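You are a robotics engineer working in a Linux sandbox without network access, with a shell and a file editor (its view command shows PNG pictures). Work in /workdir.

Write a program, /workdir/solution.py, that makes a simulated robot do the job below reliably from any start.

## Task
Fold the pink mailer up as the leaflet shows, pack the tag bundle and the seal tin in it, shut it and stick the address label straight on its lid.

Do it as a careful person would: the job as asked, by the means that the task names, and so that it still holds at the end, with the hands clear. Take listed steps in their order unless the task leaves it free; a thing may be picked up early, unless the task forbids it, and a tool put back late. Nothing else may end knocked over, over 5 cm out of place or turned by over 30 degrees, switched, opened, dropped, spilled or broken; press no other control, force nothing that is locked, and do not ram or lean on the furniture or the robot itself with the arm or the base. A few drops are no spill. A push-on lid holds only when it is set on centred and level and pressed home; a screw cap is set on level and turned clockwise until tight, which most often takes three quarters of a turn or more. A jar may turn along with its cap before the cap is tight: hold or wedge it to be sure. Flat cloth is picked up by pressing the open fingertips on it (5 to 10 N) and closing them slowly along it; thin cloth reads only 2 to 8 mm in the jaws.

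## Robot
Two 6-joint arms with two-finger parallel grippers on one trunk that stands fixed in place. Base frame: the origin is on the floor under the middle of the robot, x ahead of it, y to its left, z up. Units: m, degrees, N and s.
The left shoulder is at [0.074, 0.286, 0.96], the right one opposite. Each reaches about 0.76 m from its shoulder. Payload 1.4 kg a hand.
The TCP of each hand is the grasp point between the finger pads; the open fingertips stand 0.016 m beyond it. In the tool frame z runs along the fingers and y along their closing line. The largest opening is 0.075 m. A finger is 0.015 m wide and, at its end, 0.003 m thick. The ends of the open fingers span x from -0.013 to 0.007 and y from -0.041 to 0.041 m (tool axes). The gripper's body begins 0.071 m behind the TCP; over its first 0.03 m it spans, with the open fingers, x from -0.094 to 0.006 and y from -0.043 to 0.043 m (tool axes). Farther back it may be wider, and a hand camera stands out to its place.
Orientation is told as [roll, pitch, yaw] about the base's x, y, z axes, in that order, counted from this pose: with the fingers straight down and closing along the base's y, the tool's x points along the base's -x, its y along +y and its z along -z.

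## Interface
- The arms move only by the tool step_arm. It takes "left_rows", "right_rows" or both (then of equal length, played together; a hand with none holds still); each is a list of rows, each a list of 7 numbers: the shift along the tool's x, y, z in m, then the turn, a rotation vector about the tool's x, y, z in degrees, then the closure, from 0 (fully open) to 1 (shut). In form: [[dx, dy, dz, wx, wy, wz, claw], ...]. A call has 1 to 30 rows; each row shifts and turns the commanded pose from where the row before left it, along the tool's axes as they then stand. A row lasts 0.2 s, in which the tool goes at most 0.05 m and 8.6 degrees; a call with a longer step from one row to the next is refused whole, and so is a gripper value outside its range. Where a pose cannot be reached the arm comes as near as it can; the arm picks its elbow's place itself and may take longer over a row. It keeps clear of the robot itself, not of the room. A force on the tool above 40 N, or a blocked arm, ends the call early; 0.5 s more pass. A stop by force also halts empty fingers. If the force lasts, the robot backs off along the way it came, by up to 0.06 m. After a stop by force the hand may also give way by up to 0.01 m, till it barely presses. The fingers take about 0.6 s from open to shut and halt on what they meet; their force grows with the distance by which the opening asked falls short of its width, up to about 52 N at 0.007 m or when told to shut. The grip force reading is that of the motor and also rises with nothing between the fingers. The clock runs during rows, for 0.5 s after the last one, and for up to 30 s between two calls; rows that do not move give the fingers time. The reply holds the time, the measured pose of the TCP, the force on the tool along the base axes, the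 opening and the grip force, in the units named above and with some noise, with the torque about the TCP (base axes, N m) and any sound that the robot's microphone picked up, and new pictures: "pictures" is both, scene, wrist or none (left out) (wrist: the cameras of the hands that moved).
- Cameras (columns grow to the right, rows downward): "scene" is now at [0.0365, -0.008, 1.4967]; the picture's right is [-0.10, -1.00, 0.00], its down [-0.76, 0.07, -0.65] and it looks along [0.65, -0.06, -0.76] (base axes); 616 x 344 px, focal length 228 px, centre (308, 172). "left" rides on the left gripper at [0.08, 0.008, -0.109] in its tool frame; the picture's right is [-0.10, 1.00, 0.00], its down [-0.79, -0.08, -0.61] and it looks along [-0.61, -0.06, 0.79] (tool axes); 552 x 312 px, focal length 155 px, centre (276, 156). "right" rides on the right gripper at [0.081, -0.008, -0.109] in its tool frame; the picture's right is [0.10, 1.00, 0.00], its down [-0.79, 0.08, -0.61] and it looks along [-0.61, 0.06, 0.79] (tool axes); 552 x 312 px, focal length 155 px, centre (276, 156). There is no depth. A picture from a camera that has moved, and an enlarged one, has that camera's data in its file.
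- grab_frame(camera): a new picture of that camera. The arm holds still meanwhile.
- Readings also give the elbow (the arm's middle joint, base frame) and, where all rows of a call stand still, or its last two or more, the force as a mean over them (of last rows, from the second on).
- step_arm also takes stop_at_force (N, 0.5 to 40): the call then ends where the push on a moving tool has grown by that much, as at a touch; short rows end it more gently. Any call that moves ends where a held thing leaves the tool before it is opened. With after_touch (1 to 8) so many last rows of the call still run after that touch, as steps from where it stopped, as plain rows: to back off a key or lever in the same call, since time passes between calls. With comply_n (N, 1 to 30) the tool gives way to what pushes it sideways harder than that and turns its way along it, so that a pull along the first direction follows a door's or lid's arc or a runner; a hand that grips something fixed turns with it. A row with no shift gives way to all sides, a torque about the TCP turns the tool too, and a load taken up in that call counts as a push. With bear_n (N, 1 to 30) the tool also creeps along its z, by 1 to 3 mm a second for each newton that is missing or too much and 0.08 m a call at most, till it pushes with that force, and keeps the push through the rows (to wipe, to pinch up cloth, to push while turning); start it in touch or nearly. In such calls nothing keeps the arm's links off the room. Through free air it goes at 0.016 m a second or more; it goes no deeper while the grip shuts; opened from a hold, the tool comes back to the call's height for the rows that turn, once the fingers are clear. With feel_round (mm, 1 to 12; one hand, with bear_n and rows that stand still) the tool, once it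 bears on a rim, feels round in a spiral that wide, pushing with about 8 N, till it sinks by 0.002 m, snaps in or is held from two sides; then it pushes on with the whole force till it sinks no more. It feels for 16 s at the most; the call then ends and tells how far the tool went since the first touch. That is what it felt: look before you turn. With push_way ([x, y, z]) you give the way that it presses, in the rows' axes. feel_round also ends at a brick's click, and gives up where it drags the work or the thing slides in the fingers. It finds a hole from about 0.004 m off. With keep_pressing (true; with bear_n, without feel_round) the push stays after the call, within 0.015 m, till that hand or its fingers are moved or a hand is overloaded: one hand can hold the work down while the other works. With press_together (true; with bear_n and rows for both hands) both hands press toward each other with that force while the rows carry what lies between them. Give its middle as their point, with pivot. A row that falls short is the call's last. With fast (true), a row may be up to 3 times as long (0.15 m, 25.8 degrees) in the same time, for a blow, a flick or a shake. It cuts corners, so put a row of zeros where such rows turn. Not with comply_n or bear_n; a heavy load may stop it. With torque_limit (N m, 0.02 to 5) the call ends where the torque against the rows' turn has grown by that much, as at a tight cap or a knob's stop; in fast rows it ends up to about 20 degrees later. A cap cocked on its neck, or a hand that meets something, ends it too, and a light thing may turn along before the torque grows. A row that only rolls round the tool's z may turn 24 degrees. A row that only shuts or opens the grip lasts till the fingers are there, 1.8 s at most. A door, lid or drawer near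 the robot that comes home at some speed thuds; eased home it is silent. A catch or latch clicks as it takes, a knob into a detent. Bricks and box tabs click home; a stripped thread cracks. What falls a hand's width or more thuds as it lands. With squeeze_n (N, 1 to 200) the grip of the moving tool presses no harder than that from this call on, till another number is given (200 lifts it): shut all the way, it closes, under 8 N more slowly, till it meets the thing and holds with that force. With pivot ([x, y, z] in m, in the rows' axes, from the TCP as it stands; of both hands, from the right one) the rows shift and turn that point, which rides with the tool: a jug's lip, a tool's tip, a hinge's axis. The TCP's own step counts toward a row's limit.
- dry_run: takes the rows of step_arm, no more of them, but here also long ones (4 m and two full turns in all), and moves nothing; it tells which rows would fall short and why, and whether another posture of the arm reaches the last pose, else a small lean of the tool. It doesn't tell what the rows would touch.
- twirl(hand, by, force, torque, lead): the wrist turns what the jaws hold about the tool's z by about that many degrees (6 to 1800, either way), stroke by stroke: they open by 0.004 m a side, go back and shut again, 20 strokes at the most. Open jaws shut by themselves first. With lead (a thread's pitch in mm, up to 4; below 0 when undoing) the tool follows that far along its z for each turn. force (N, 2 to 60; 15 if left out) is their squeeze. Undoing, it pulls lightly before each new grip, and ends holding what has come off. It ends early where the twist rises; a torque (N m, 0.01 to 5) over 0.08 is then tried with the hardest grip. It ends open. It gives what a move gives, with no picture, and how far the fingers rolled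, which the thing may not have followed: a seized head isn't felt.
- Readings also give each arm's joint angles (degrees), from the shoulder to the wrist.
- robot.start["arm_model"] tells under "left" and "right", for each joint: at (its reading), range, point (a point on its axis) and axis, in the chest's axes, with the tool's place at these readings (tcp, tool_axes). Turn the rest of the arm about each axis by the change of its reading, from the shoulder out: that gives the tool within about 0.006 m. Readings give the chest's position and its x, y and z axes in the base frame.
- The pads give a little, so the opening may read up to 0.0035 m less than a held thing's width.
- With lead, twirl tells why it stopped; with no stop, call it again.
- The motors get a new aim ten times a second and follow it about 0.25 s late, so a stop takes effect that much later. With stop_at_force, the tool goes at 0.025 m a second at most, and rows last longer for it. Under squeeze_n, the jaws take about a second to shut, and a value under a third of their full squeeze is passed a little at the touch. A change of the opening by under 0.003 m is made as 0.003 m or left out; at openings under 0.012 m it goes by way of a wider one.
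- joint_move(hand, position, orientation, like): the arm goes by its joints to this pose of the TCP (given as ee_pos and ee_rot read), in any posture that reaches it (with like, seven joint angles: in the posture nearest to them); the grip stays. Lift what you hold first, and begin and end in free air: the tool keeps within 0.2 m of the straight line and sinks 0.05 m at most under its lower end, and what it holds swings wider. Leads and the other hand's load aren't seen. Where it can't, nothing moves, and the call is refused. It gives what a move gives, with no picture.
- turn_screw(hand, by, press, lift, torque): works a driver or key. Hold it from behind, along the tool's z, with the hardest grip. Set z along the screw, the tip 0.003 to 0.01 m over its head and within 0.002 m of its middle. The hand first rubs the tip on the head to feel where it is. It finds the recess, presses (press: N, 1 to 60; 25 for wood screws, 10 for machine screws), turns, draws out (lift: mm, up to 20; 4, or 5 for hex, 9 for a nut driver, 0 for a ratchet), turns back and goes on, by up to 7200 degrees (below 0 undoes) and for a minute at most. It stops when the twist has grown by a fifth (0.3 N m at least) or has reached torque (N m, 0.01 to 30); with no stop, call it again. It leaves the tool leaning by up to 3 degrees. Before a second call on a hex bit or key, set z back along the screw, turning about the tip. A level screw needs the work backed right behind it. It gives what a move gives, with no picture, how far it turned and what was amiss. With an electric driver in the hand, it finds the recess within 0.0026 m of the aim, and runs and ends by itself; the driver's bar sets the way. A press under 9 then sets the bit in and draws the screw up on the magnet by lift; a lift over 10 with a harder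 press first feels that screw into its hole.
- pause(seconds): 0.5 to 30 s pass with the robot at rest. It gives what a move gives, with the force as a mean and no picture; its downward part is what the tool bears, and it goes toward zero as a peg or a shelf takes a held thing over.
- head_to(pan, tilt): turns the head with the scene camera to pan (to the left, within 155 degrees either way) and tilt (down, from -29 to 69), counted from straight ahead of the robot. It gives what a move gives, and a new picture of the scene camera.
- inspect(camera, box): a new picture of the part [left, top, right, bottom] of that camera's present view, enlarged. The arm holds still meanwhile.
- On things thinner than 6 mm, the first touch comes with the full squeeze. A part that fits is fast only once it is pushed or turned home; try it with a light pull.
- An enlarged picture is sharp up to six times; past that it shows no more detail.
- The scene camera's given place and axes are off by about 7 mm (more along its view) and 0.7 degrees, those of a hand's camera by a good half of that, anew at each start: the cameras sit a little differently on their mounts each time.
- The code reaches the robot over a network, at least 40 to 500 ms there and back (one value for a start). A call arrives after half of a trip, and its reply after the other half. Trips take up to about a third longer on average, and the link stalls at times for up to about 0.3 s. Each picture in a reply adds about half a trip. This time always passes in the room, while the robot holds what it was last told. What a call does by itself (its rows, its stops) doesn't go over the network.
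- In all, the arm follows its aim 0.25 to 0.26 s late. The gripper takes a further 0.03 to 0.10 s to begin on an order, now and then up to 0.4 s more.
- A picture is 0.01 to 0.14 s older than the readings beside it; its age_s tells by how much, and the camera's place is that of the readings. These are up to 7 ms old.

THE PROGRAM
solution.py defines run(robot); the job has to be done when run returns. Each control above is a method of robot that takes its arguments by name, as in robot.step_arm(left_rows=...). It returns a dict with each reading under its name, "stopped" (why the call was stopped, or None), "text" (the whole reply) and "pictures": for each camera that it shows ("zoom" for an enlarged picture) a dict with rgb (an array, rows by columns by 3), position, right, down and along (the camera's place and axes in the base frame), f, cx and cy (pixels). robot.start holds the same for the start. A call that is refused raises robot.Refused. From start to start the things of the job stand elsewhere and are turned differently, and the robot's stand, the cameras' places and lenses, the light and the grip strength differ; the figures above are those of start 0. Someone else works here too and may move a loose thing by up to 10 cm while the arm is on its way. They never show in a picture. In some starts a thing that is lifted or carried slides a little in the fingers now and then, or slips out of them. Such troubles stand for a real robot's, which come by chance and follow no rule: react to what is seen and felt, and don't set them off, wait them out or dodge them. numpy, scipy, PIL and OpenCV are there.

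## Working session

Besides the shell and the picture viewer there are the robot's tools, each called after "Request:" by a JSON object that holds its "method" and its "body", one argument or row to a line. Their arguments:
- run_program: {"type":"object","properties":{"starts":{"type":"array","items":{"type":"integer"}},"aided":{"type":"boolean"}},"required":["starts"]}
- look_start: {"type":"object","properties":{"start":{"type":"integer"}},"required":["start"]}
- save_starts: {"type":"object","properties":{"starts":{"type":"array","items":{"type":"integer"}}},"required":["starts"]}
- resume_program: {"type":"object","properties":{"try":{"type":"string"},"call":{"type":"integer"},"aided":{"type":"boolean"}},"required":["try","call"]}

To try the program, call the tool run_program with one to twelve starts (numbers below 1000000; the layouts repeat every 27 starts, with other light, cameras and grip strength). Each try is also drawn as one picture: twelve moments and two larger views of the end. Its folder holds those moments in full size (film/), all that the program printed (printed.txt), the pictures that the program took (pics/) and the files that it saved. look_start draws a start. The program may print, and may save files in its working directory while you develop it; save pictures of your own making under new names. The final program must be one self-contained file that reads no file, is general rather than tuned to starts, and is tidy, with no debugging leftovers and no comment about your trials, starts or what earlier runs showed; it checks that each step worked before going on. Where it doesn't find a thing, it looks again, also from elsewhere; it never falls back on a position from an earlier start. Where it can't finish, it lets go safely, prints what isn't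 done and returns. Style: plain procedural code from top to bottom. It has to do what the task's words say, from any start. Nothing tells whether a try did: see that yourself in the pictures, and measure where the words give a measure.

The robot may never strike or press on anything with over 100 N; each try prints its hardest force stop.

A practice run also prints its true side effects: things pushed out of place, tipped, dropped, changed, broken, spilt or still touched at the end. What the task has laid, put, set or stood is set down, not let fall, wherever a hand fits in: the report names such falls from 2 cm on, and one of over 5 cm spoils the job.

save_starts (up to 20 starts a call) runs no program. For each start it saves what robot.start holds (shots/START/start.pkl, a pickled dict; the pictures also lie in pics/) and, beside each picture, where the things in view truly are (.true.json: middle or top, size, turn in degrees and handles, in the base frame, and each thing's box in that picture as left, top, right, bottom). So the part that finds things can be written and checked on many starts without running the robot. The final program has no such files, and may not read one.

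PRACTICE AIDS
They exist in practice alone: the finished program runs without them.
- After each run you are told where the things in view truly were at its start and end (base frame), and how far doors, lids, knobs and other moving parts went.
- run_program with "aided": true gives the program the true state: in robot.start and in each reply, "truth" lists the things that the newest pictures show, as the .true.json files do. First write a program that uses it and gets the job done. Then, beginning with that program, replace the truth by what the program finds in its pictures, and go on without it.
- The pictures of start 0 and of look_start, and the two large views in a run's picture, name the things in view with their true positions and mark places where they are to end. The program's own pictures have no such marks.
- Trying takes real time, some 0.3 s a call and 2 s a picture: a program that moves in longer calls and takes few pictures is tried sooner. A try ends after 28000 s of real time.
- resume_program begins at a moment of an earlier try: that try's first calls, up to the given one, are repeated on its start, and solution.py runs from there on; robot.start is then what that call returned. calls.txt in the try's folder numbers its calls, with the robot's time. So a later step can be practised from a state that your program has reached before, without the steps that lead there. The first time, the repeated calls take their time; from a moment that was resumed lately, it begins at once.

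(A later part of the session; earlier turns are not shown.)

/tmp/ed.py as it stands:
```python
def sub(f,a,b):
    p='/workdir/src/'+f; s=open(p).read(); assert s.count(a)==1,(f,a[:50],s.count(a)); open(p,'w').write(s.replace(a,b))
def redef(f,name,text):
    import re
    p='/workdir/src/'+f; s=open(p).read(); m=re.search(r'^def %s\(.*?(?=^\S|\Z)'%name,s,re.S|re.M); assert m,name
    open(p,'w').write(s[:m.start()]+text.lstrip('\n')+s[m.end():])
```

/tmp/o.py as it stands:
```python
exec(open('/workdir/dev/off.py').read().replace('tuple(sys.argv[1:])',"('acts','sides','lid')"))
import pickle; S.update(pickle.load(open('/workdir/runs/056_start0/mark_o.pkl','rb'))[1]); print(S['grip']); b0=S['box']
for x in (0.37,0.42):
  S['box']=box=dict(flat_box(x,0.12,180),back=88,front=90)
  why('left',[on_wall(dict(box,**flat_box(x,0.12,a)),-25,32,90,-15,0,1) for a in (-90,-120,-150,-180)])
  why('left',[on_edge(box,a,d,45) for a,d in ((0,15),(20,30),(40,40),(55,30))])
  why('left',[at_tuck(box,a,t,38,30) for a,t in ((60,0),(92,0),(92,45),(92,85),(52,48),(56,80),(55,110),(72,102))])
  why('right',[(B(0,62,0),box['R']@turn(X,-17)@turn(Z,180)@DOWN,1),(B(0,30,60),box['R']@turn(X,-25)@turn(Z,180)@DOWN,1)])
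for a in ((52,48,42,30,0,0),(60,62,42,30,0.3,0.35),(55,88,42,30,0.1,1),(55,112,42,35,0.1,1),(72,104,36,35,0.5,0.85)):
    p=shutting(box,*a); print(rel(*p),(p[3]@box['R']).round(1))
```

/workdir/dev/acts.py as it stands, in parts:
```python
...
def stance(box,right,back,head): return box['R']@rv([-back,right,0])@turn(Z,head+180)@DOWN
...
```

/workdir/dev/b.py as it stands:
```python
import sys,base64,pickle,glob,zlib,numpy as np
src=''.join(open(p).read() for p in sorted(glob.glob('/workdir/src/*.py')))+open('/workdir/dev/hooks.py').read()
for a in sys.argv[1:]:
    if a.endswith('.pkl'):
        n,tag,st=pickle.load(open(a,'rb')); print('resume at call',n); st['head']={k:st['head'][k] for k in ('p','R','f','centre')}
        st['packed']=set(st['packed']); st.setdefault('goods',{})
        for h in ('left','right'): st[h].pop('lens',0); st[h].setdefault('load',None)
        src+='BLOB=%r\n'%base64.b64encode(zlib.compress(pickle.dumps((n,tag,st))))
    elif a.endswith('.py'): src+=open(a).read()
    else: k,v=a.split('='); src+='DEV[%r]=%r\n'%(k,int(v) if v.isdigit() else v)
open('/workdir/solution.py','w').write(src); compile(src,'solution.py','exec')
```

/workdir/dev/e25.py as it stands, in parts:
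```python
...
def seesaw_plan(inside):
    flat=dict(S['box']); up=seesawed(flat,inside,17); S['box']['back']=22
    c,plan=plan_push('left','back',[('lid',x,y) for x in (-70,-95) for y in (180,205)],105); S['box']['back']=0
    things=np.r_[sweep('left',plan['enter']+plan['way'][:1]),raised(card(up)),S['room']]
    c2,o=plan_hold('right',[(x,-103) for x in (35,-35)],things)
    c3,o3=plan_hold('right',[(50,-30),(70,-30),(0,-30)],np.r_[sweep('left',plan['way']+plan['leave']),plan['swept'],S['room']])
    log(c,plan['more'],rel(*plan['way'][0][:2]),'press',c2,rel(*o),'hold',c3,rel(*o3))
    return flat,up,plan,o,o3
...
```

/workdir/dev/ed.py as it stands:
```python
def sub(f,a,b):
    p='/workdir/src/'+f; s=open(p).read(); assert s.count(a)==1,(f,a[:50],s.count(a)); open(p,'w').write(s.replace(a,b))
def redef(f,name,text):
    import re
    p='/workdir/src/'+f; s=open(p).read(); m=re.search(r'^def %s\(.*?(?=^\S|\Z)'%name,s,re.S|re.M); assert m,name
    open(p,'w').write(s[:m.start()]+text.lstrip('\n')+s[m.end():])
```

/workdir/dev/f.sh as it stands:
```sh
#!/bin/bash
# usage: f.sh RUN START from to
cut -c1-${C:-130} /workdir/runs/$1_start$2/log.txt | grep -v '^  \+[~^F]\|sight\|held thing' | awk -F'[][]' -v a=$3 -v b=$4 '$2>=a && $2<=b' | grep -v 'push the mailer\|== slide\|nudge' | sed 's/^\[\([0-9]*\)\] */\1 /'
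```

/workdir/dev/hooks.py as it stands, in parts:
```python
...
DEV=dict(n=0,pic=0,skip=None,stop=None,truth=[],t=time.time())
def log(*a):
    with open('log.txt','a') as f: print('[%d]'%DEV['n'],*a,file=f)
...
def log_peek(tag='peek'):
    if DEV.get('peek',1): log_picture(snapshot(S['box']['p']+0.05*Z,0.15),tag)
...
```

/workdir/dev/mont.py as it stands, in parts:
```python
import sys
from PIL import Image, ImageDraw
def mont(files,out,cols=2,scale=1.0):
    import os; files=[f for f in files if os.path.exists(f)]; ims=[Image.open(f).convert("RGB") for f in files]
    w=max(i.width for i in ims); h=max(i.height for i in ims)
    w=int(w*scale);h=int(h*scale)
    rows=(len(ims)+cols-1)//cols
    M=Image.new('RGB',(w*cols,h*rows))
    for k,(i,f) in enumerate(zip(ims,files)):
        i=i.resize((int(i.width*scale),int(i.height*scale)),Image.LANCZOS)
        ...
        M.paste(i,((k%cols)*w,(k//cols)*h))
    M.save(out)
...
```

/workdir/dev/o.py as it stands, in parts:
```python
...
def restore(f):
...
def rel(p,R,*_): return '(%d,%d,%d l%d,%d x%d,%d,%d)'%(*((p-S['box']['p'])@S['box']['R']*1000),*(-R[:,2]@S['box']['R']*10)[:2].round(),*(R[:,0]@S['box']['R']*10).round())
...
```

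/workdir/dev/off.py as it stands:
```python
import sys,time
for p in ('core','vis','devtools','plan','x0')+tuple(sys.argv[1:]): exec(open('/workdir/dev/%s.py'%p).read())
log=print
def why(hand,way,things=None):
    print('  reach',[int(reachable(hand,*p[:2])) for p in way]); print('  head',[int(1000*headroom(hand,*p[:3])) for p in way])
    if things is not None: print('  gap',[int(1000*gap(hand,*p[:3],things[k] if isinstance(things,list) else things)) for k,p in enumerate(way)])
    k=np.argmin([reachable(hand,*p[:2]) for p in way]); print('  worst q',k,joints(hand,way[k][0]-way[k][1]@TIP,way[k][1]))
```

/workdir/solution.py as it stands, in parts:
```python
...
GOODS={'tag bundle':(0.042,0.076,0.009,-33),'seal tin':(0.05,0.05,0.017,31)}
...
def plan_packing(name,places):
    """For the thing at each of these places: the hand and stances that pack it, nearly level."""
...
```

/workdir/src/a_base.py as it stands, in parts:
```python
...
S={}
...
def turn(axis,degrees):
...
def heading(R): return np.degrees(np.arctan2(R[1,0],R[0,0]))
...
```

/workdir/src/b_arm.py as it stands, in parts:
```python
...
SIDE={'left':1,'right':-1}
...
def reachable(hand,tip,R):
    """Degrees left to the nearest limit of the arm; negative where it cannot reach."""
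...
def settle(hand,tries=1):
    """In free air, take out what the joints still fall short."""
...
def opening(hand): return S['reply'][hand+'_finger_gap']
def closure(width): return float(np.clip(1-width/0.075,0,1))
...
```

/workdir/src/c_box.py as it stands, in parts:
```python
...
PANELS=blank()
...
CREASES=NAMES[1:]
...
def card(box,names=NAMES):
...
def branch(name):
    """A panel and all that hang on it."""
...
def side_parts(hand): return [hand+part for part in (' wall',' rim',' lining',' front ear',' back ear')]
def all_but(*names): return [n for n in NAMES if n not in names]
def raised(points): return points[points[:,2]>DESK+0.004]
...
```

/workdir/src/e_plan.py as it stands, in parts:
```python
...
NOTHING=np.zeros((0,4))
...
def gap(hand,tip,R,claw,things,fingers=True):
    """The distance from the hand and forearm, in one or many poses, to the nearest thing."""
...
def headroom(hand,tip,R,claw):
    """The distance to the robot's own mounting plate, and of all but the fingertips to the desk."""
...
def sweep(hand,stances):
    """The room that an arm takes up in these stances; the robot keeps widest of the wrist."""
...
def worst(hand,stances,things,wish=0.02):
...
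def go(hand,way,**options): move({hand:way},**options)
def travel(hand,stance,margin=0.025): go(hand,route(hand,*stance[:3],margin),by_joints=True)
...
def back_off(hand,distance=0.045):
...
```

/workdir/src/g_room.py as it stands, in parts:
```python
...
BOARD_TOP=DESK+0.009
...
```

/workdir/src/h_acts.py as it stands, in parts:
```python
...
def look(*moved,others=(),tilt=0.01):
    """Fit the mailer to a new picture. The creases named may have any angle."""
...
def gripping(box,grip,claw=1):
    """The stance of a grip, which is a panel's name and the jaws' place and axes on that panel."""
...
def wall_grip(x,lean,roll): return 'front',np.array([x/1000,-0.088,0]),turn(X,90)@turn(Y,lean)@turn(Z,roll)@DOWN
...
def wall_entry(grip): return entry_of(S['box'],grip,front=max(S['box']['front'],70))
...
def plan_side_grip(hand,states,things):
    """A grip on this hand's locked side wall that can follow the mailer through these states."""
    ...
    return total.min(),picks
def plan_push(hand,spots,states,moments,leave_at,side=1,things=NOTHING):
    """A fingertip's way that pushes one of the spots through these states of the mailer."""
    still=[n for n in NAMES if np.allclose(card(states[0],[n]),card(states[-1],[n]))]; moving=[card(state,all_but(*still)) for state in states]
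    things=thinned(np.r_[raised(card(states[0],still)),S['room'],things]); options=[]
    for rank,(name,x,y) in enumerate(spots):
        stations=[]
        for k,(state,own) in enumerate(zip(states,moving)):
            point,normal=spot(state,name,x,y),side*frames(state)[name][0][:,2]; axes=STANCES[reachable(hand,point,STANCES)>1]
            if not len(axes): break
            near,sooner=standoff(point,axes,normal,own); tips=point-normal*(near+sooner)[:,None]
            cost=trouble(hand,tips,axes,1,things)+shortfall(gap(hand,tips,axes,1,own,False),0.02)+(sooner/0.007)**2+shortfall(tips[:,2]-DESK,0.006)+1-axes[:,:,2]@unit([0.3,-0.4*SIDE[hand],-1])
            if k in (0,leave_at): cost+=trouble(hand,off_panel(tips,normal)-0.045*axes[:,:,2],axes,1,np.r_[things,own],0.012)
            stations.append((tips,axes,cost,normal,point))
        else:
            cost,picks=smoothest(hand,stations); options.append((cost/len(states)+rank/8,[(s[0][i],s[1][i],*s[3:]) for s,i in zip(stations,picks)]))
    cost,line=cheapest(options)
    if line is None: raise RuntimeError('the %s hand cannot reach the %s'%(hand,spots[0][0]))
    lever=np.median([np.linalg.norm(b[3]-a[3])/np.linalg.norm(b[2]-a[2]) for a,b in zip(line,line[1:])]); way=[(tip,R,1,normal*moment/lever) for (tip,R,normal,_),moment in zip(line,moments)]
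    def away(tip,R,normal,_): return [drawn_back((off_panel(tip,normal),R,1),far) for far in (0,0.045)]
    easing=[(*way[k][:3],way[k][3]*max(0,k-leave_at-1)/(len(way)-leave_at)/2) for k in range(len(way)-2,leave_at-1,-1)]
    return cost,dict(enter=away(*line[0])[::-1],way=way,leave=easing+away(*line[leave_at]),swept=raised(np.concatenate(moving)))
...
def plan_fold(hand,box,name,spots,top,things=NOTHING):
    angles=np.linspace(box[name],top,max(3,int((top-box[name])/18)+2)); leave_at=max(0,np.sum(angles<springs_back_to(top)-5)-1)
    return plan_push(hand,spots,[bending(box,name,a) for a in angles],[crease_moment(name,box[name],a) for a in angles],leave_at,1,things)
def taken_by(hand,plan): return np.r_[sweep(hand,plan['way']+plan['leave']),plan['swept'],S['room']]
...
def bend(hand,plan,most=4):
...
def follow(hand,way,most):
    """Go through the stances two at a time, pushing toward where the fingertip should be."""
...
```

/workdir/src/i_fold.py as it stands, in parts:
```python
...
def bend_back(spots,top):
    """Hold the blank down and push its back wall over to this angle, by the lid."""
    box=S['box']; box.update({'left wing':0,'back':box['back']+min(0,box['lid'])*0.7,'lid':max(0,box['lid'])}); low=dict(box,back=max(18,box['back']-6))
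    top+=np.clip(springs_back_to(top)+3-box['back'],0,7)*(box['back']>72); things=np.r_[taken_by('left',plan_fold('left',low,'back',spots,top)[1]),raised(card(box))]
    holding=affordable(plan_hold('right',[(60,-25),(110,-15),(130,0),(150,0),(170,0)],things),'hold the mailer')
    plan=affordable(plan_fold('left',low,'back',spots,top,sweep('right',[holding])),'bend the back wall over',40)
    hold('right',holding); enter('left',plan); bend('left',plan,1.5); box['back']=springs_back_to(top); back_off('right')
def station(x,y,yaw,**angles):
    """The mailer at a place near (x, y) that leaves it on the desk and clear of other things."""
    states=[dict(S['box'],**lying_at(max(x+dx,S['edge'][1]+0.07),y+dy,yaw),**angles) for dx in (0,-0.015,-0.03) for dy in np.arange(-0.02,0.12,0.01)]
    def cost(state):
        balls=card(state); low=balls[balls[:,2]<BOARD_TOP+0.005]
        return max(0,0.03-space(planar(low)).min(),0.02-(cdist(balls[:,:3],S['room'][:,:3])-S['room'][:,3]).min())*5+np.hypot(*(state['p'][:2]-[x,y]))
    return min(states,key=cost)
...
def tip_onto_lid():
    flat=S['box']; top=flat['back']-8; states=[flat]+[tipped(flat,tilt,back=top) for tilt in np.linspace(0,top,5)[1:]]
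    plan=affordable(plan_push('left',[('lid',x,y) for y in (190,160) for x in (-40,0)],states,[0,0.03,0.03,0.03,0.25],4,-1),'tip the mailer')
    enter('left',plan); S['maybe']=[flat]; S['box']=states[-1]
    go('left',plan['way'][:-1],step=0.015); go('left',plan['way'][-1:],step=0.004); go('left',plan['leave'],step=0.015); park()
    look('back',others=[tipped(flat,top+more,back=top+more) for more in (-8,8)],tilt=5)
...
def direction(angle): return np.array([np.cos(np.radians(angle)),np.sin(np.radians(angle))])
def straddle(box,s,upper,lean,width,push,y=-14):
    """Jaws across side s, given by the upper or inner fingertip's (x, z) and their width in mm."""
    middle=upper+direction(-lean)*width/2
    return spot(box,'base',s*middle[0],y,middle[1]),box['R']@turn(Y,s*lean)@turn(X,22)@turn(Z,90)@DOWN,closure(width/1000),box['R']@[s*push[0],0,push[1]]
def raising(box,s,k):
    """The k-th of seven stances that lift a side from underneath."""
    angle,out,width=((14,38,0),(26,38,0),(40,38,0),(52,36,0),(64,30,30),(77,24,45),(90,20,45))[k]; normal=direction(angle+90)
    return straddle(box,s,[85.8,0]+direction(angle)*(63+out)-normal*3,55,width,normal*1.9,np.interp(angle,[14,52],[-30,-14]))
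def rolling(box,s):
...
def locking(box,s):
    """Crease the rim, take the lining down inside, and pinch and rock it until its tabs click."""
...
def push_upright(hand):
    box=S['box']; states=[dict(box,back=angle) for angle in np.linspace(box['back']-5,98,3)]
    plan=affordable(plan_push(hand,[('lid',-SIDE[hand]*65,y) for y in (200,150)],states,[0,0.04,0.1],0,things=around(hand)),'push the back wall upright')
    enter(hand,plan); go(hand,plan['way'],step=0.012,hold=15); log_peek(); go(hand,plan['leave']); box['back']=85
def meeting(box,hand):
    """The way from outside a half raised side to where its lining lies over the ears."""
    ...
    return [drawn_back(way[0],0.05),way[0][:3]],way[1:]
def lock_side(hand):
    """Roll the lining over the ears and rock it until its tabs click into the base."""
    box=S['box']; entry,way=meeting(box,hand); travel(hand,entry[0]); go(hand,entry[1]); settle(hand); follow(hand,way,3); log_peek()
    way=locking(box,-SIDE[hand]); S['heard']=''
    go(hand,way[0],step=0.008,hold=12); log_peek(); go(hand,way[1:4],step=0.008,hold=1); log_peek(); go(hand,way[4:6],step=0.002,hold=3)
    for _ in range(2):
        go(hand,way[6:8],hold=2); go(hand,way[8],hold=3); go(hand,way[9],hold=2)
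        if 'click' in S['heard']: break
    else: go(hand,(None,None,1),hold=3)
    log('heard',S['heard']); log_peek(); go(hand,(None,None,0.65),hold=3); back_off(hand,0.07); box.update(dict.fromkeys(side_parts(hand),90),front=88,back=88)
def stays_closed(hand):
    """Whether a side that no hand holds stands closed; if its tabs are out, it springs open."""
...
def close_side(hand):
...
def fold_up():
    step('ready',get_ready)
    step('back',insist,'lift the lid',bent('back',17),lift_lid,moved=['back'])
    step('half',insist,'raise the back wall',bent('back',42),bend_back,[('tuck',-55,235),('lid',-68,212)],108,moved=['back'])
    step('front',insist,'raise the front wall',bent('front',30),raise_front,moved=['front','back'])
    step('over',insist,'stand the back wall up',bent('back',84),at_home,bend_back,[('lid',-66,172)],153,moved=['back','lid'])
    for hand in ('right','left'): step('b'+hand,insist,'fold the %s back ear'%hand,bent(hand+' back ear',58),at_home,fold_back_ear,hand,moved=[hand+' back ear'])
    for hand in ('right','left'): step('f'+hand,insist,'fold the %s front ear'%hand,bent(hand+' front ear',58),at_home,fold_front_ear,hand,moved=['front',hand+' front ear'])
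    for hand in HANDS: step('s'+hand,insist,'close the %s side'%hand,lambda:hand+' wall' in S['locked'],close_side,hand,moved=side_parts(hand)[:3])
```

```bash
cd /workdir && C=150 dev/f.sh 090 10 396 530 | sed 's/RFE [0-9]* RBE [0-9]*//; s/LFE [0-9]* LBE [0-9]*//' | cut -c1-125; echo; C=150 dev/f.sh 090 8 447 573 | sed 's/RFE [0-9]* RBE [0-9]*//; s/LFE [0-9]* LBE [0-9]*//' | cut -c1-125
```

```text
396 look (399 190 -89 t0) 0.80 T(405 187 751 -90 t0)  lid -1/-8 RFE ?/87 RBE ?/89 LG 76
396 #### sright  t=843 real=1421
396 == close the right side
396 close the right side cost 0.0
396 hold the mailer cost 20.7
400 grip left base [-0.083  0.     0.032] opening 0.0056
402 peek T(388 147 790 -91 t1)  front 83 back 84   LW 90 LR 82 LL 98 LG 76
412 look (385 148 -89 t0) 0.72 T(390 146 751 -90 t0)  lid -1/-7 RFE 86/90 RBE 89/95 RW ?/44 LG 76
421 peek T(390 146 751 -90 t0)  back 84  RW 90 RR 89 RL 33  LW 90 LR 82 LL 99 LG 76
423 peek T(390 146 751 -90 t0)  back 84  RW 90 RR 90 RL 36  LW 90 LR 82 LL 99 LG 76
426 peek T(390 147 751 -90 t0)  front 85 back 84  RW 89 RR 94 RL 64  LW 90 LR 82 LL 99
438 heard 
439 peek T(390 142 751 -90 t0)  front 84 back 85  RW 90 RR 81 RL 100  LW 90 LR 82 LL 98
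447 look (384 145 -90 t0) 0.82 T(390 143 751 -91 t0)  lid -2/-7 RFE ?/89 RBE ?/89 RW ?/91 RR ?/96 RL ?/91 LG 76
448 look (384 145 -90 t0) 0.77 T(390 143 751 -91 t0)  LG 76
448 #### tag  t=937 real=1655
449 == pack the tag bundle
453 direct 22.6 slide 9.2
453 slide the tag bundle cost 9.2
458 hold right lag [-1  0  2] push 4.0
462 slide right lag [-4  6  2] push 3.2
463 peek T(390 143 751 -91 t0)  back 84  RW 90 RR 80 RL 99 LR 82 LG 76
471 direct 7.2 slide inf
471 pack the tag bundle cost 7.2
477 pick right lag [ 0 -1  1] push 0.0
478 load tag bundle 0.0419
479 peek T(390 143 751 -91 t0)  back 84  RW 90 RR 80 RL 99 LG 76
480 load tag bundle 0.0419
481 look (384 145 -90 t0) 0.77 T(390 143 751 -91 t0)  LG 76
485 load tag bundle 0.0413
486 place right lag [-4  4  3] push 2.0
491 look (384 145 -90 t0) 0.78 T(390 143 751 -91 t0)  LG 76
492 #### sea  t=1025 real=1771
493 == pack the seal tin
500 direct 6.8 slide inf
500 pack the seal tin cost 6.8
510 pick left lag [ 0  1 -2] push 0.0
511 load seal tin 0.0488
512 peek T(390 143 751 -91 t0)  front 83 back 85  RW 90 RR 80 RL 99
513 load seal tin 0.0488
514 poor look 0.62 T(390 143 751 -91 t0)  LG ?/76
514 look (390 144 -89 t0) 0.62 T(390 143 751 -91 t0)  LG ?/76
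518 load seal tin 0.0488
519 place left lag [-18 -16 -27] push 2.0
523 poor look 0.05 T(232 359 751 -84 t0)  lid 1/21 LG 76/136
525 look (227 358 -83 t0) 0.68 T(232 359 751 -84 t0)  LG 76
526 == pack the seal tin
526 == move the mailer into place
526 move the mailer cost 707.7
526 SNAG found no room to move the mailer
527 look (227 358 -83 t0) 0.65 T(232 359 751 -84 t0)  LG 76
527 == move the mailer into place
527 move the mailer cost 714.3
527 SNAG found no room to move the mailer
528 look (227 358 -83 t0) 0.66 T(232 359 751 -84 t0)  LG 76
528 == move the mailer into place
528 move the mailer cost 706.5
528 SNAG found no room to move the mailer
529 poor look 0.65 T(232 359 751 -84 t0)  LG 76
530 look (227 358 -83 t0) 0.65 T(232 359 751 -84 t0)  LG 76
530 == move the mailer into place
530 move the mailer cost 707.0
530 SNAG found no room to move the mailer

447 look (386 146 -90 t0) 0.76 T(387 138 751 -92 t0)  lid 7 LG 11
447 #### tag  t=968 real=1541
448 == pack the tag bundle
452 direct 22.6 slide 10.8
452 slide the tag bundle cost 10.8
457 hold right lag [-5 -1  6] push 4.0
461 slide right lag [-3  6  5] push 2.2
462 peek T(387 138 751 -92 t0)  back 89 lid 7  RW 90 RR 90 RL 90
470 direct 11.1 slide inf
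470 pack the tag bundle cost 11.1
478 pick right lag [-2  0  0] push 0.0
479 load tag bundle 0.0412
480 peek T(387 138 751 -92 t0)  back 89 lid 7  RW 90 RR 90 RL 90
482 load tag bundle 0.0017
482 SNAG the tag bundle is not in the jaws
486 look (386 146 -90 t0) 0.80 T(387 138 751 -92 t0)  lid 7 LG 11
487 == pack the tag bundle
494 direct 10.6 slide inf
494 pack the tag bundle cost 10.6
502 pick right lag [0 1 2] push 0.0
503 load tag bundle 0.0414
504 peek T(387 138 751 -92 t0)  back 89 lid 7  RW 90 RR 90 RL 90
505 load tag bundle 0.0414
506 look (386 146 -90 t0) 0.79 T(387 138 751 -92 t0)  lid 7 LG ?/14
510 load tag bundle 0.0414
511 place right lag [-2  4  3] push 2.0
516 look (391 165 -84 t0) 0.72 T(392 157 751 -85 t0)  lid 7 LG 11
517 #### sea  t=1085 real=1694
518 == pack the seal tin
522 direct 10.4 slide inf
522 pack the seal tin cost 10.4
530 pick right lag [1 0 0] push 0.0
531 load seal tin 0.049
532 peek T(392 157 751 -85 t0)  front 89 back 89 lid 7  RW 90 RR 90 RL 90
533 load seal tin 0.049
534 look (391 165 -84 t0) 0.76 T(392 157 751 -85 t0)  lid 7 LG ?/14
538 load seal tin 0.049
539 place right lag [  8  -6 -17] push 2.0
543 look (408 158 -74 t0) 0.65 T(409 149 751 -75 t0)  lid 8 LG 11
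544 #### wleft  t=1126 real=1752
544 == fold the left wing
544 == move the mailer into place
544 move the mailer cost 0.0
548 grip left front [-0.025 -0.088  0.   ] opening 0.0011
554 look (390 139 -86 t0) 0.69 T(390 131 751 -88 t0)  lid 9 LG 11
554 hold the mailer cost 8.9
554 fold the left wing cost 0.1
558 grip right base [0.083 0.    0.032] opening 0.0056
564 bend left lag [-2 -5 -2] push 2.5
565 peek T(391 131 752 -88 t1)  back 89  RW 90 RR 91 RL 90 LBE 90 LW 90 LR 88 LL 92 LG 148
572 look (391 138 -87 t0) 0.73 T(391 129 751 -88 t0)  lid 8 LG 86
572 #### wright  t=1194 real=1872
572 == fold the right wing
572 hold the mailer cost 26.8
572 SNAG found no room to hold the mailer
573 look (391 138 -87 t0) 0.72 T(391 129 751 -88 t0)  lid 8 LG 86
573 == fold the right wing
573 hold the mailer cost 26.7
573 SNAG found no room to hold the mailer
```

```bash
cd /workdir && cat > /tmp/e.py <<'E'
exec(open('/workdir/dev/ed.py').read())
sub('h_acts.py','''def plan_push(hand,spots,states,moments,leave_at,side=1,things=NOTHING):
    """A fingertip's way that pushes one of the spots through these states of the mailer."""''','''def plan_push(hand,crease,spots,states,moments,leave_at,side=1,things=NOTHING):
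    """A fingertip's way that pushes one of the spots, which may wander in y, through these states."""''')
sub('h_acts.py','''    for rank,(name,x,y) in enumerate(spots):
        stations=[]
        for k,(state,own) in enumerate(zip(states,moving)):
            point,normal=''','''    for rank,(name,x,ys) in enumerate(spots):
        stations=[]
        for k,(state,own) in enumerate(zip(states,moving)):
            y=ys(state) if callable(ys) else ys; lever=np.linalg.norm(np.cross([x/1000,y/1000,0]-PANELS[crease]['hinge'],PANELS[crease]['axis']))
            point,normal=''')
sub('h_acts.py','stations.append((tips,axes,cost,normal,point))','stations.append((tips,axes,cost,normal,lever))')
sub('h_acts.py',"    lever=np.median([np.linalg.norm(b[3]-a[3])/np.linalg.norm(b[2]-a[2]) for a,b in zip(line,line[1:])]); way=[(tip,R,1,normal*moment/lever) for (tip,R,normal,_),moment in zip(line,moments)]","    way=[(tip,R,1,normal*moment/lever) for (tip,R,normal,lever),moment in zip(line,moments)]")
sub('h_acts.py','return plan_push(hand,spots,[','return plan_push(hand,name,spots,[')
sub('i_fold.py',"plan_push('left',[('lid'","plan_push('left','back',[('lid'")
sub('i_fold.py',"plan_push(hand,[('lid',-SIDE[hand]*65,y) for y in (200,150)],states,[0,0.04,0.1]","plan_push(hand,'back',[('lid',-SIDE[hand]*65,y) for y in (165,145,200)],states,[0,0.04,0.08]")
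sub('i_fold.py',"bend('left',plan,1.5)","bend('left',plan,1.5 if top<135 else 3)")
sub('i_fold.py',"bend_back,[('lid',-66,172)],153,","bend_back,[('lid',-66,toward_hinge)],152,")
sub('i_fold.py',"def station(x,y,yaw,**angles):",'''def toward_hinge(box):
    """Far out on the lid while the push is level; near its crease, to spare that, once it is downward."""
    return np.interp(box['back'],[108,145],[208,132])
def station(x,y,yaw,**angles):''')
sub('i_fold.py',"def straddle(box,s,upper,lean,width,push,y=-14):","def straddle(box,s,upper,lean,width,push,y=-11):")
sub('i_fold.py',"turn(X,22)@turn(Z,90)","turn(X,29)@turn(Z,90)")
sub('i_fold.py',"[14,52],[-30,-14]","[14,52],[-30,-11]")
redef('i_fold.py','lock_side','''def lock_side(hand):
    """Roll the lining over the ears and rock it until its tabs click into the base."""
    box=S['box']; entry,way=meeting(box,hand); travel(hand,entry[0]); go(hand,entry[1]); settle(hand); follow(hand,way,3); log_peek()
    way=locking(box,-SIDE[hand]); S['heard']=''; rock=[(way[6:8],0.025,2),(way[8],0.025,3),(way[9],0.025,2)]
    lay=[(way[0],0.008,12),(way[1:4],0.008,1),(way[4:6],0.002,3),*rock,*rock]; rise=[([stance[:3] for stance in way[4:0:-1]],0.008,0)]
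    for part,step,rest in lay+2*(rise+lay):
        go(hand,part,step=step,hold=rest); log_peek() if rest in (12,1) or part is way[9] else 0
        if 'click' in S['heard']: break
    log('heard',S['heard']); go(hand,(None,None,None),hold=2); log_peek(); go(hand,(None,None,closure(opening(hand)+0.02)),hold=3); back_off(hand,0.07)
    box.update(dict.fromkeys(side_parts(hand),90),front=88,back=88)
''')
E
python3 /tmp/e.py; cat > dev/e49.py <<'E'
def experiment():
    DEV['skip']=None
    S['locked']=set(); S['box'].update(front=84,back=84,lid=12)
    close_side('left'); look()
E
python3 dev/b.py runs/090_start1/mark_sright.pkl dev/e49.py
```

```text
resume at call 506
```

Request:
{"method": "resume_program", "body": {
  "try": "090_start1",
  "call": 506,
  "aided": true
}}

```text
start 1: the program ran to its end; ended at 1139 s after 85 calls; force stops 1, the hardest at 45 N; side effects: none; picture: runs/091_start1/film.png
truly, at the start (base frame, m): pink mailer middle [0.473, 0.279, 0.751], turned -24.0 degrees; tag bundle middle [0.532, -0.26, 0.768], turned 33.0 degrees; pink mailer inside top [0.475, 0.283, 0.752], turned -24.0 degrees; seal tin middle [0.574, -0.325, 0.767], turned 33.0 degrees; address label middle [0.483, -0.184, 0.834], turned 33.0 degrees; pink mailer left front ear middle [0.341, 0.246, 0.751], turned to -0.0 degrees (shut 90.0, open 0.0); pink mailer front wall middle [0.439, 0.202, 0.751], turned to 0.0 degrees (shut 90.0, open 0.0); pink mailer left outer wall middle [0.368, 0.326, 0.751], turned to -0.0 degrees (shut 90.0, open 0.0); pink mailer left wall top middle [0.34, 0.338, 0.751], turned to -0.0 degrees (shut 90.0, open 0.0); pink mailer left inner wall middle [0.311, 0.351, 0.751], turned to -0.0 degrees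 (shut 90.0, open 0.0); pink mailer right front ear middle [0.539, 0.159, 0.751], turned to -0.0 degrees (shut 90.0, open 0.0); pink mailer left back ear middle [0.408, 0.399, 0.751], turned to 0.0 degrees (shut 90.0, open 0.0); label feeder middle [0.461, -0.15, 0.796], turned 33.0 degrees; pink mailer right outer wall middle [0.579, 0.233, 0.751], turned to -0.0 degrees (shut 90.0, open 0.0); pink mailer back wall middle [0.508, 0.357, 0.751], turned to -0.0 degrees (shut 90.0, open 0.0); pink mailer right wall top middle [0.607, 0.22, 0.751], turned to 0.0 degrees (shut 90.0, open 0.0)
truly, at the end (base frame, m): pink mailer middle [0.386, 0.15, 0.751], turned -98.0 degrees; tag bundle middle [0.532, -0.26, 0.768], turned 33.0 degrees; pink mailer inside top [0.39, 0.15, 0.752], turned -98.0 degrees; seal tin middle [0.574, -0.325, 0.767], turned 33.0 degrees; address label middle [0.483, -0.184, 0.834], turned 33.0 degrees; pink mailer left lid wing middle [0.447, 0.242, 0.865], turned to 1.2 degrees (shut 90.0, open 0.0); pink mailer left wall top middle [0.398, 0.233, 0.809], turned to 95.8 degrees (shut 90.0, open 0.0); pink mailer left front ear middle [0.367, 0.238, 0.779], turned to 89.5 degrees (shut 90.0, open 0.0); pink mailer left outer wall middle [0.398, 0.235, 0.78], turned to 89.6 degrees (shut 90.0, open 0.0); pink mailer left inner wall middle [0.398, 0.231, 0.78], turned to 84.6 degrees (shut 90.0, open 0.0); pink mailer tuck flap middle [0.419, 0.146, 0.942], turned to 0.9 degrees (shut 90.0, open 0.0); pink mailer left back ear middle [0.43, 0.228, 0.779], turned to 89.5 degrees (shut 90.0, open 0.0); pink mailer front wall middle [0.33, 0.158, 0.78], turned to 89.7 degrees (shut 90.0, open 0.0); pink mailer lid middle [0.433, 0.143, 0.863],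 turned to 11.9 degrees (shut 90.0, open 0.0); swap goods board middle [0.508, -0.222, 0.754], turned 33.0 degrees; label feeder middle [0.461, -0.15, 0.796], turned 33.0 degrees
truly, parts that move: pink mailer left front ear turns from 90 (shut) to 0 (open) degrees: -0 at the start, -0.1 to 143.3 on the way, 89.5 at the end; pink mailer front wall turns from 90 (shut) to 0 (open) degrees: 0 at the start, -8.5 to 91.8 on the way, 89.7 at the end; pink mailer left outer wall turns from 90 (shut) to 0 (open) degrees: -0 at the start, -0 to 90.9 on the way, 89.6 at the end; pink mailer left wall top turns from 90 (shut) to 0 (open) degrees: -0 at the start, -0.3 to 103.4 on the way, 95.8 at the end; pink mailer left inner wall turns from 90 (shut) to 0 (open) degrees: -0 at the start, -1.4 to 108.9 on the way, 84.6 at the end; pink mailer right front ear turns from 90 (shut) to 0 (open) degrees: -0 at the start, -0 to 152.3 on the way, 88.7 at the end; pink mailer left back ear turns from 90 (shut) to 0 (open) degrees: 0 at the start, -1.2 to 148.1 on the way, 89.5 at the end; pink mailer right outer wall turns from 90 (shut) to 0 (open) degrees: -0 at the start, -0.1 to 0.9 on the way, 0.1 at the end
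```

```bash
cd /workdir && ls runs | tail -1; C=150 dev/f.sh 091 1 0 900 | sed 's/RFE [0-9]* RBE [0-9]*//' | cut -c1-125
```

```text
091_start1
506 close the left side cost 1.1
506 hold the mailer cost 13.3
511 grip right front [ 0.03  -0.088  0.   ] opening 0.0014
514 look (388 153 -98 t0) 0.71 T(383 153 751 -98 t1)  front 90 back 84 lid 13 RFE 89/93 RBE 87/92 LFE 90 LBE ?/89 LW 90 LR 81
514 push the back wall upright cost 0.6
519 peek T(382 153 752 -97 t1)  front 91 back 91 lid 24  LBE 90 LW 90 LR 81 LL 98
525 SOUND heard: click, click
526 peek T(382 152 751 -98 t1)  front 90 back 89  LFE 90 LBE 90 LW 90 LR 89 LL 90
528 peek T(382 152 751 -98 t0)  front 90 back 89  LFE 90 LBE 90 LW 90 LR 90 LL 90
531 peek T(388 147 751 -101 t0)  front 90 back 89  LFE 90 LBE 90 LW 90 LR 97 LL 84
537 peek T(390 148 751 -99 t0)  front 89 back 88  LFE 90 LBE 90 LW 90 LR 97 LL 84
542 peek T(390 149 751 -99 t0)  front 89 back 88  LFE 90 LBE 90 LW 90 LR 97 LL 83
545 peek T(391 152 751 -99 t0)  front 89 back 88  LFE 90 LBE 90 LW 89 LR 97 LL 83
548 peek T(389 150 751 -99 t0)  front 89 back 88  LFE 90 LBE 90 LW 90 LR 97 LL 83
555 peek T(390 150 751 -99 t0)  front 89 back 88  LFE 90 LBE 90 LW 90 LR 95 LL 86
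560 peek T(389 150 751 -98 t0)  front 89 back 88  LFE 90 LBE 90 LW 90 LR 97 LL 84
563 peek T(389 155 753 -98 t1)  front 89 back 88  LFE 90 LBE 90 LW 90 LR 97 LL 83
566 peek T(388 153 752 -98 t1)  front 89 back 88  LFE 90 LBE 90 LW 90 LR 96 LL 83
573 peek T(388 150 751 -98 t0)  front 89 back 88  LFE 90 LBE 90 LW 90 LR 95 LL 85
578 peek T(388 150 751 -98 t0)  front 89 back 88  LFE 90 LBE 90 LW 90 LR 96 LL 85
578 heard 
580 peek T(388 150 752 -98 t1)  front 90 back 88  LFE 90 LBE 90 LW 90 LR 96 LL 85
588 poor look 0.60 T(386 150 751 -98 t0)  front 90/27 back 88/92 lid 12 RFE ?/75 RBE ?/91 LFE 90/116 LBE 90 LW 90 LR 96 LL 85
589 look (391 150 -98 t0) 0.60 T(386 150 751 -98 t0)  front 90/27 back 88/92 lid 12 RFE ?/75 RBE ?/91 LFE 90/116 LBE 90 LW 90
590 look (391 150 -98 t0) 0.69 T(386 150 751 -98 t0)  lid 12 RFE ?/89 RBE ?/90
590 FINISHED real=1758
```

```bash
cd /workdir && python3 - <<'E'
exec(open('/workdir/dev/ed.py').read())
sub('i_fold.py',"way=locking(box,-SIDE[hand]); S['heard']=''; rock","way=locking(box,-SIDE[hand]); rock")
sub('i_fold.py',"""        go(hand,part,step=step,hold=rest); log_peek() if rest in (12,1) or part is way[9] else 0
        if 'click' in S['heard']: break
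""","""        if 'click' in S['heard']: break
        go(hand,part,step=step,hold=rest)
        if rest==12: log_peek()
""")
sub('i_fold.py',"box=S['box']; entry,way=meeting(box,hand); travel","box=S['box']; S['heard']=''; entry,way=meeting(box,hand); travel")
E
grep -a 'sight' runs/090_start10/log.txt | tail -9 | cut -c1-150; grep -a 'sight' runs/090_start8/log.txt | tail -8 | cut -c1-150; grep -a '^\[5\(1[5-9]\|2[0-3]\)\]' runs/090_start10/raw.txt | cut -c1-200; python3 dev/mont.py 3 1 runs/090_start10/v492*sight.jpg runs/090_start10/v514*.jpg runs/090_start10/v525*.jpg runs/090_start8/v517*sight.jpg runs/090_start8/v534*.jpg runs/090_start8/v544*sight.jpg
```

```text
[497]   sight address label [ 530. -193.  834.] -106 1.52 (array([ 533., -194.,  834.]), -106.0, 0)
[497]   sight seal tin [ 561. -253.  776.] 0 0.30 (array([ 372., -149.,  767.]), -106.0, 0)
[500]   sight address label [ 529. -189.  834.] -103 1.50 (array([ 533., -194.,  834.]), -106.0, 0)
[500]   sight seal tin [ 368. -147.  776.] 0 1.88 (array([ 372., -149.,  767.]), -106.0, 0)
[507]   sight seal tin [ 370. -153.  776.] 0 1.68 (array([ 372., -149.,  767.]), -106.0, 0)
[526]   sight seal tin [193. 279. 768.] 0 0.00 (array([405., 103., 758.]), -29.0, 0)
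[533]   sight seal tin [130. 261. 767.] 0 0.00 (array([405., 103., 758.]), -29.0, 0)
[542]   sight seal tin [241. 363. 768.] 0 0.00 (array([405., 103., 758.]), -29.0, 0)
[550]   sight seal tin [211. 279. 768.] 0 0.00 (array([405., 103., 758.]), -29.0, 0)
[499]   sight tag bundle [ 435. -153.  768.] 3 0.84 (array([ 425., -162.,  768.]), -179.0, 0)
[517]   sight tag bundle [387. 179. 760.] 8 0.96 (array([381., 169., 761.]), -174.0, 0)
[518]   sight seal tin [294.  68. 767.] 0 0.00 (array([485., -84., 767.]), -178.0, 0)
[519]   sight address label [ 499. -238.  834.] -177 1.49 (array([ 488., -251.,  834.]), -178.0, 0)
[522]   sight address label [ 496. -241.  834.] -177 1.47 (array([ 488., -251.,  834.]), -178.0, 0)
[522]   sight seal tin [489. -80. 776.] 0 1.66 (array([485., -84., 767.]), -178.0, 0)
[527]   sight seal tin [485. -75. 776.] 0 1.87 (array([485., -84., 767.]), -178.0, 0)
[544]   sight seal tin [405. 129. 768.] 0 0.86 (array([398., 121., 770.]), -174.0, 26)
[515] F [2, 2] step_arm ['stops so far: 1, the hardest at 41 N']
[516] F [2, 2] step_arm ['stops so far: 1, the hardest at 41 N']
[517] F [2, 2] step_arm ['stops so far: 1, the hardest at 41 N']
[518] F [3, 2] step_arm ['stops so far: 1, the hardest at 41 N']
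[519] F [15, 1] step_arm ['stops so far: 1, the hardest at 41 N']
[520] F [9, 2] step_arm ['stops so far: 1, the hardest at 41 N']
[521] F [2, 2] step_arm ['stops so far: 1, the hardest at 41 N']
[522] F [7, 2] step_arm ['stops so far: 1, the hardest at 41 N']
[523] F [] inspect ['3.16 times; it has an f, cx and cy of its own']
```

View /tmp/m.png

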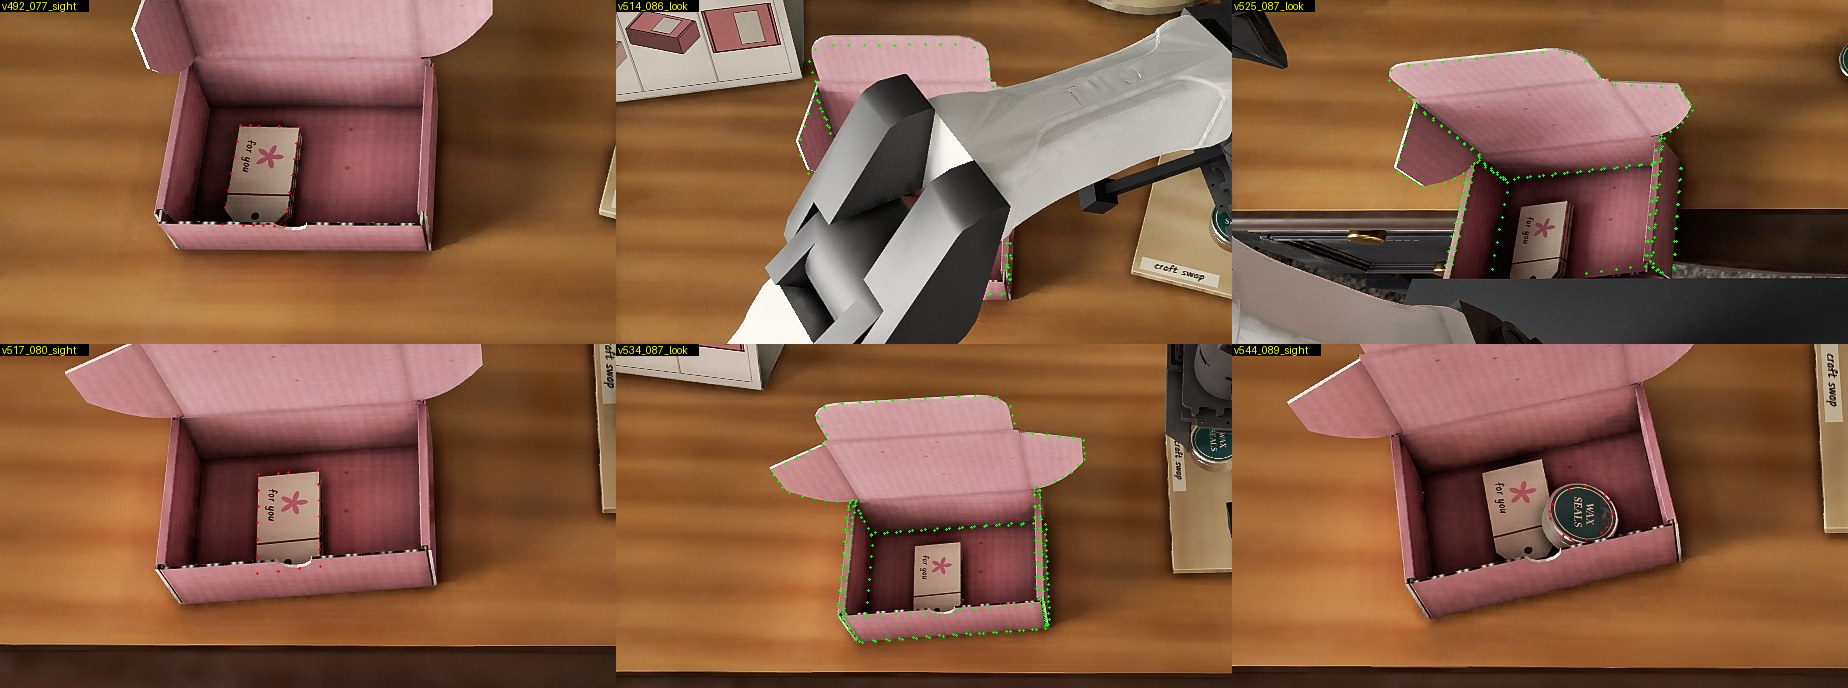

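```bash
cd /workdir && cat > /tmp/t2.py <<'E'
exec(open('/workdir/dev/o.py').read())
def show(mark,name,p,yaw,others={}):
    restore(mark); S['goods'].update(others); thing=S['goods'][name]=dict(p=np.array([*p,BOARD_TOP]),R=turn(Z,yaw))
    c,(hand,pick,grip)=plan_packing(name,[thing])[0]; st=gripping(S['box'],grip); w=GOODS[name][0]
    print(name,'cost %.1f'%c,hand,'place',rel(*st),'y-axis',(st[1][:,1]@S['box']['R']).round(2),'z',(st[1][:,2]@S['box']['R']).round(2),{k:round(v) for k,v in S['box'].items() if k in('lid','back','left wing')})
    for parts in (['left wall','left rim','left lining'],['right wall','right rim','right lining'],['front'],['back'],['lid','tuck'],['left wing'],['right wing']):
        print('   ',parts[0],[int(1000*gap(hand,st[0]+up*Z,st[1],closure(w+0.007),card(S['box'],parts))) for up in (0,0.02,0.04,0.06,0.08)])
show('runs/090_start8/mark_tag.pkl','tag bundle',(0.435,-0.153),3,{'seal tin':dict(p=np.array([.489,-.08,BOARD_TOP]),R=np.eye(3))})
show('runs/090_start8/mark_sea.pkl','seal tin',(0.489,-0.08),0)
show('runs/090_start10/mark_sea.pkl','seal tin',(0.368,-0.147),0)
show('runs/090_start1/mark_tag.pkl','tag bundle',(0.535,-0.26),33)
show('runs/090_start1/mark_sea.pkl','seal tin',(0.577,-0.325),0)
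E
python3 /tmp/t2.py
```

```text
tag bundle cost 10.9 right place (-33,0,11 l2,-6 x1,-8,-6) y-axis [-0.99 -0.14  0.09] z [-0.15  0.59 -0.79] {'back': 88, 'lid': 9, 'left wing': 13}
    left wall [12, 15, 19, 22, 25]
    right wall [44, 50, 56, 61, 63]
    front [9, 20, 32, 44, 56]
    back [37, 41, 44, 46, 52]
    lid [12, 10, 9, 8, 8]
    left wing [24, 20, 32, 36, 38]
    right wing [40, 46, 52, 58, 65]
seal tin cost 10.4 right place (31,0,8 l0,-5 x0,-9,-5) y-axis [-1.  0.  0.] z [ 0.    0.5  -0.87] {'back': 88, 'lid': 9, 'left wing': 14}
    left wall [58, 63, 68, 69, 78]
    right wall [-1, 4, 10, 16, 21]
    front [18, 28, 38, 48, 58]
    back [40, 45, 50, 55, 60]
    lid [8, 8, 4, 3, 1]
    left wing [41, 46, 51, 56, 61]
    right wing [8, 6, 10, 16, 21]
seal tin cost 6.8 left place (31,0,9 l-1,-4 x0,-9,-4) y-axis [-1.    0.   -0.09] z [ 0.08  0.38 -0.92] {'back': 88, 'lid': 0, 'left wing': 78}
    left wall [52, 59, 65, 70, 79]
    right wall [5, 9, 13, 17, 25]
    front [25, 32, 40, 48, 55]
    back [30, 37, 44, 52, 59]
    lid [6, 5, 6, 6, 7]
    left wing [29, 31, 38, 45, 52]
    right wing [7, 6, 12, 20, 27]
tag bundle cost 25.2 right place (-33,16,18 l2,-7 x0,-7,-7) y-axis [-0.98 -0.14  0.17] z [-0.22  0.68 -0.7 ] {'back': 88, 'lid': 10, 'left wing': 0}
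    left wall [15, 17, 18, 20, 31]
    right wall [34, 42, 49, 56, 65]
    front [17, 30, 44, 58, 72]
    back [29, 29, 31, 32, 46]
    lid [12, 10, 9, 8, 5]
    left wing [22, 28, 30, 29, 29]
    right wing [26, 33, 41, 48, 55]
seal tin cost 13.0 right place (31,0,11 l-1,-5 x-3,-8,-5) y-axis [-0.96  0.26  0.09] z [ 0.06  0.5  -0.86] {'back': 88, 'lid': 7, 'left wing': 0}
    left wall [44, 49, 55, 61, 66]
    right wall [0, 6, 12, 19, 27]
    front [6, 14, 24, 34, 44]
    back [28, 33, 38, 43, 54]
    lid [2, 2, 2, 3, 2]
    left wing [62, 65, 69, 72, 75]
    right wing [15, 17, 17, 29, 34]
```

```bash
cd /workdir && cat > /tmp/t3.py <<'E'
exec(open('/workdir/dev/o.py').read())
restore('runs/090_start8/mark_wright.pkl'); box=S['box']; print({k:round(v) for k,v in box.items() if k in CREASES and v},box['p'],heading(box['R']))
hand='right'; s=1; name=hand+' wing'; other='left'; spots=[(name,s*114,158),(name,s*111,152)]; top=143
c,plan=plan_fold(hand,box,name,spots,top); print(c,[rel(*w) for w in plan['way']])
things=np.r_[taken_by(hand,plan),raised(card(box,branch('lid')))]
near=np.r_[raised(card(S['box'],all_but('front'))),S['room']]
for x in (-20,-35,-50):
  for lean in (0,15,25,35,45):
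    for roll in (0,180):
        grip=wall_grip(x,-SIDE[other]*lean,roll); g=gripping(box,grip)
        print(x,lean,roll,'entry %.1f'%(3*worst(other,wall_entry(grip),near,0.018)),'reach %d head %d arm %d swept %d lid %d'%(reachable(other,*g[:2]),1000*headroom(other,*g),1000*gap(other,*g,sweep(hand,plan['way']+plan['leave'])),1000*gap(other,*g,plan['swept']),1000*gap(other,*g,raised(card(box,branch('lid'))))))
print(plan_side_grip(other,[box],things)[0])
E
python3 /tmp/t3.py
```

```text
{'front': 88, 'back': 88, 'lid': 10, 'right front ear': 90, 'right back ear': 90, 'right wall': 91, 'right rim': 89, 'right lining': 90, 'left front ear': 90, 'left back ear': 90, 'left wall': 89, 'left rim': 91, 'left lining': 87, 'left wing': 86} [0.391 0.138 0.751] -86.59582527365512
0.16139391024540542 ['(114,61,103 l6,-2 x-4,-9,0)', '(114,37,97 l6,-2 x-4,-9,0)', '(110,25,92 l6,-2 x-4,-9,0)', '(104,17,88 l6,-2 x-4,-9,0)', '(95,12,88 l6,-2 x-4,-9,0)', '(83,11,90 l6,-2 x-4,-9,0)', '(72,14,94 l6,-2 x-6,-8,2)', '(60,21,98 l5,-4 x-7,-7,0)', '(51,31,101 l5,-4 x-8,-5,2)']
-20 0 0 entry 0.0 reach 51 head 91 arm -55 swept -18 lid 21
-20 0 180 entry 30.3 reach 2 head 91 arm -8 swept -23 lid 13
-20 15 0 entry 0.0 reach 45 head 97 arm -14 swept -13 lid 19
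-20 15 180 entry 14.4 reach 10 head 73 arm -17 swept -8 lid 13
-20 25 0 entry 4.1 reach 39 head 92 arm -2 swept -15 lid 13
-20 25 180 entry 52.0 reach 16 head 59 arm -6 swept -5 lid 13
-20 35 0 entry 7.2 reach 35 head 67 arm 0 swept -16 lid 13
-20 35 180 entry 70.7 reach 21 head 44 arm 15 swept -5 lid 13
-20 45 0 entry 7.4 reach 32 head 41 arm 24 swept -5 lid 13
-20 45 180 entry 79.1 reach 26 head 26 arm 41 swept 1 lid 14
-35 0 0 entry 0.0 reach 52 head 91 arm -41 swept -18 lid 21
-35 0 180 entry 20.7 reach 5 head 91 arm -7 swept -22 lid 13
-35 15 0 entry 1.9 reach 43 head 97 arm -1 swept -15 lid 13
-35 15 180 entry 36.4 reach 14 head 73 arm -10 swept -5 lid 13
-35 25 0 entry 9.4 reach 38 head 92 arm -2 swept -17 lid 13
-35 25 180 entry 63.7 reach 19 head 59 arm 5 swept -5 lid 13
-35 35 0 entry 9.5 reach 35 head 67 arm 5 swept -7 lid 13
-35 35 180 entry 63.7 reach 25 head 44 arm 29 swept 0 lid 13
-35 45 0 entry 8.2 reach 32 head 41 arm 39 swept -5 lid 13
-35 45 180 entry 63.7 reach 31 head 26 arm 56 swept 7 lid 16
-50 0 0 entry 0.0 reach 50 head 91 arm -27 swept -19 lid 19
-50 0 180 entry 29.5 reach 8 head 91 arm -1 swept -15 lid 13
-50 15 0 entry 10.5 reach 41 head 97 arm 8 swept -15 lid 13
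-50 15 180 entry 54.8 reach 17 head 73 arm 0 swept -4 lid 13
-50 25 0 entry 11.1 reach 37 head 92 arm 11 swept -14 lid 13
-50 25 180 entry 60.3 reach 23 head 59 arm 18 swept 0 lid 13
-50 35 0 entry 15.0 reach 34 head 67 arm 19 swept -3 lid 13
-50 35 180 entry 63.7 reach 29 head 44 arm 43 swept 9 lid 16
-50 45 0 entry 35.5 reach 33 head 41 arm 54 swept 0 lid 13
-50 45 180 entry 63.7 reach 35 head 26 arm 70 swept 17 lid 18
35.37257957965007
```

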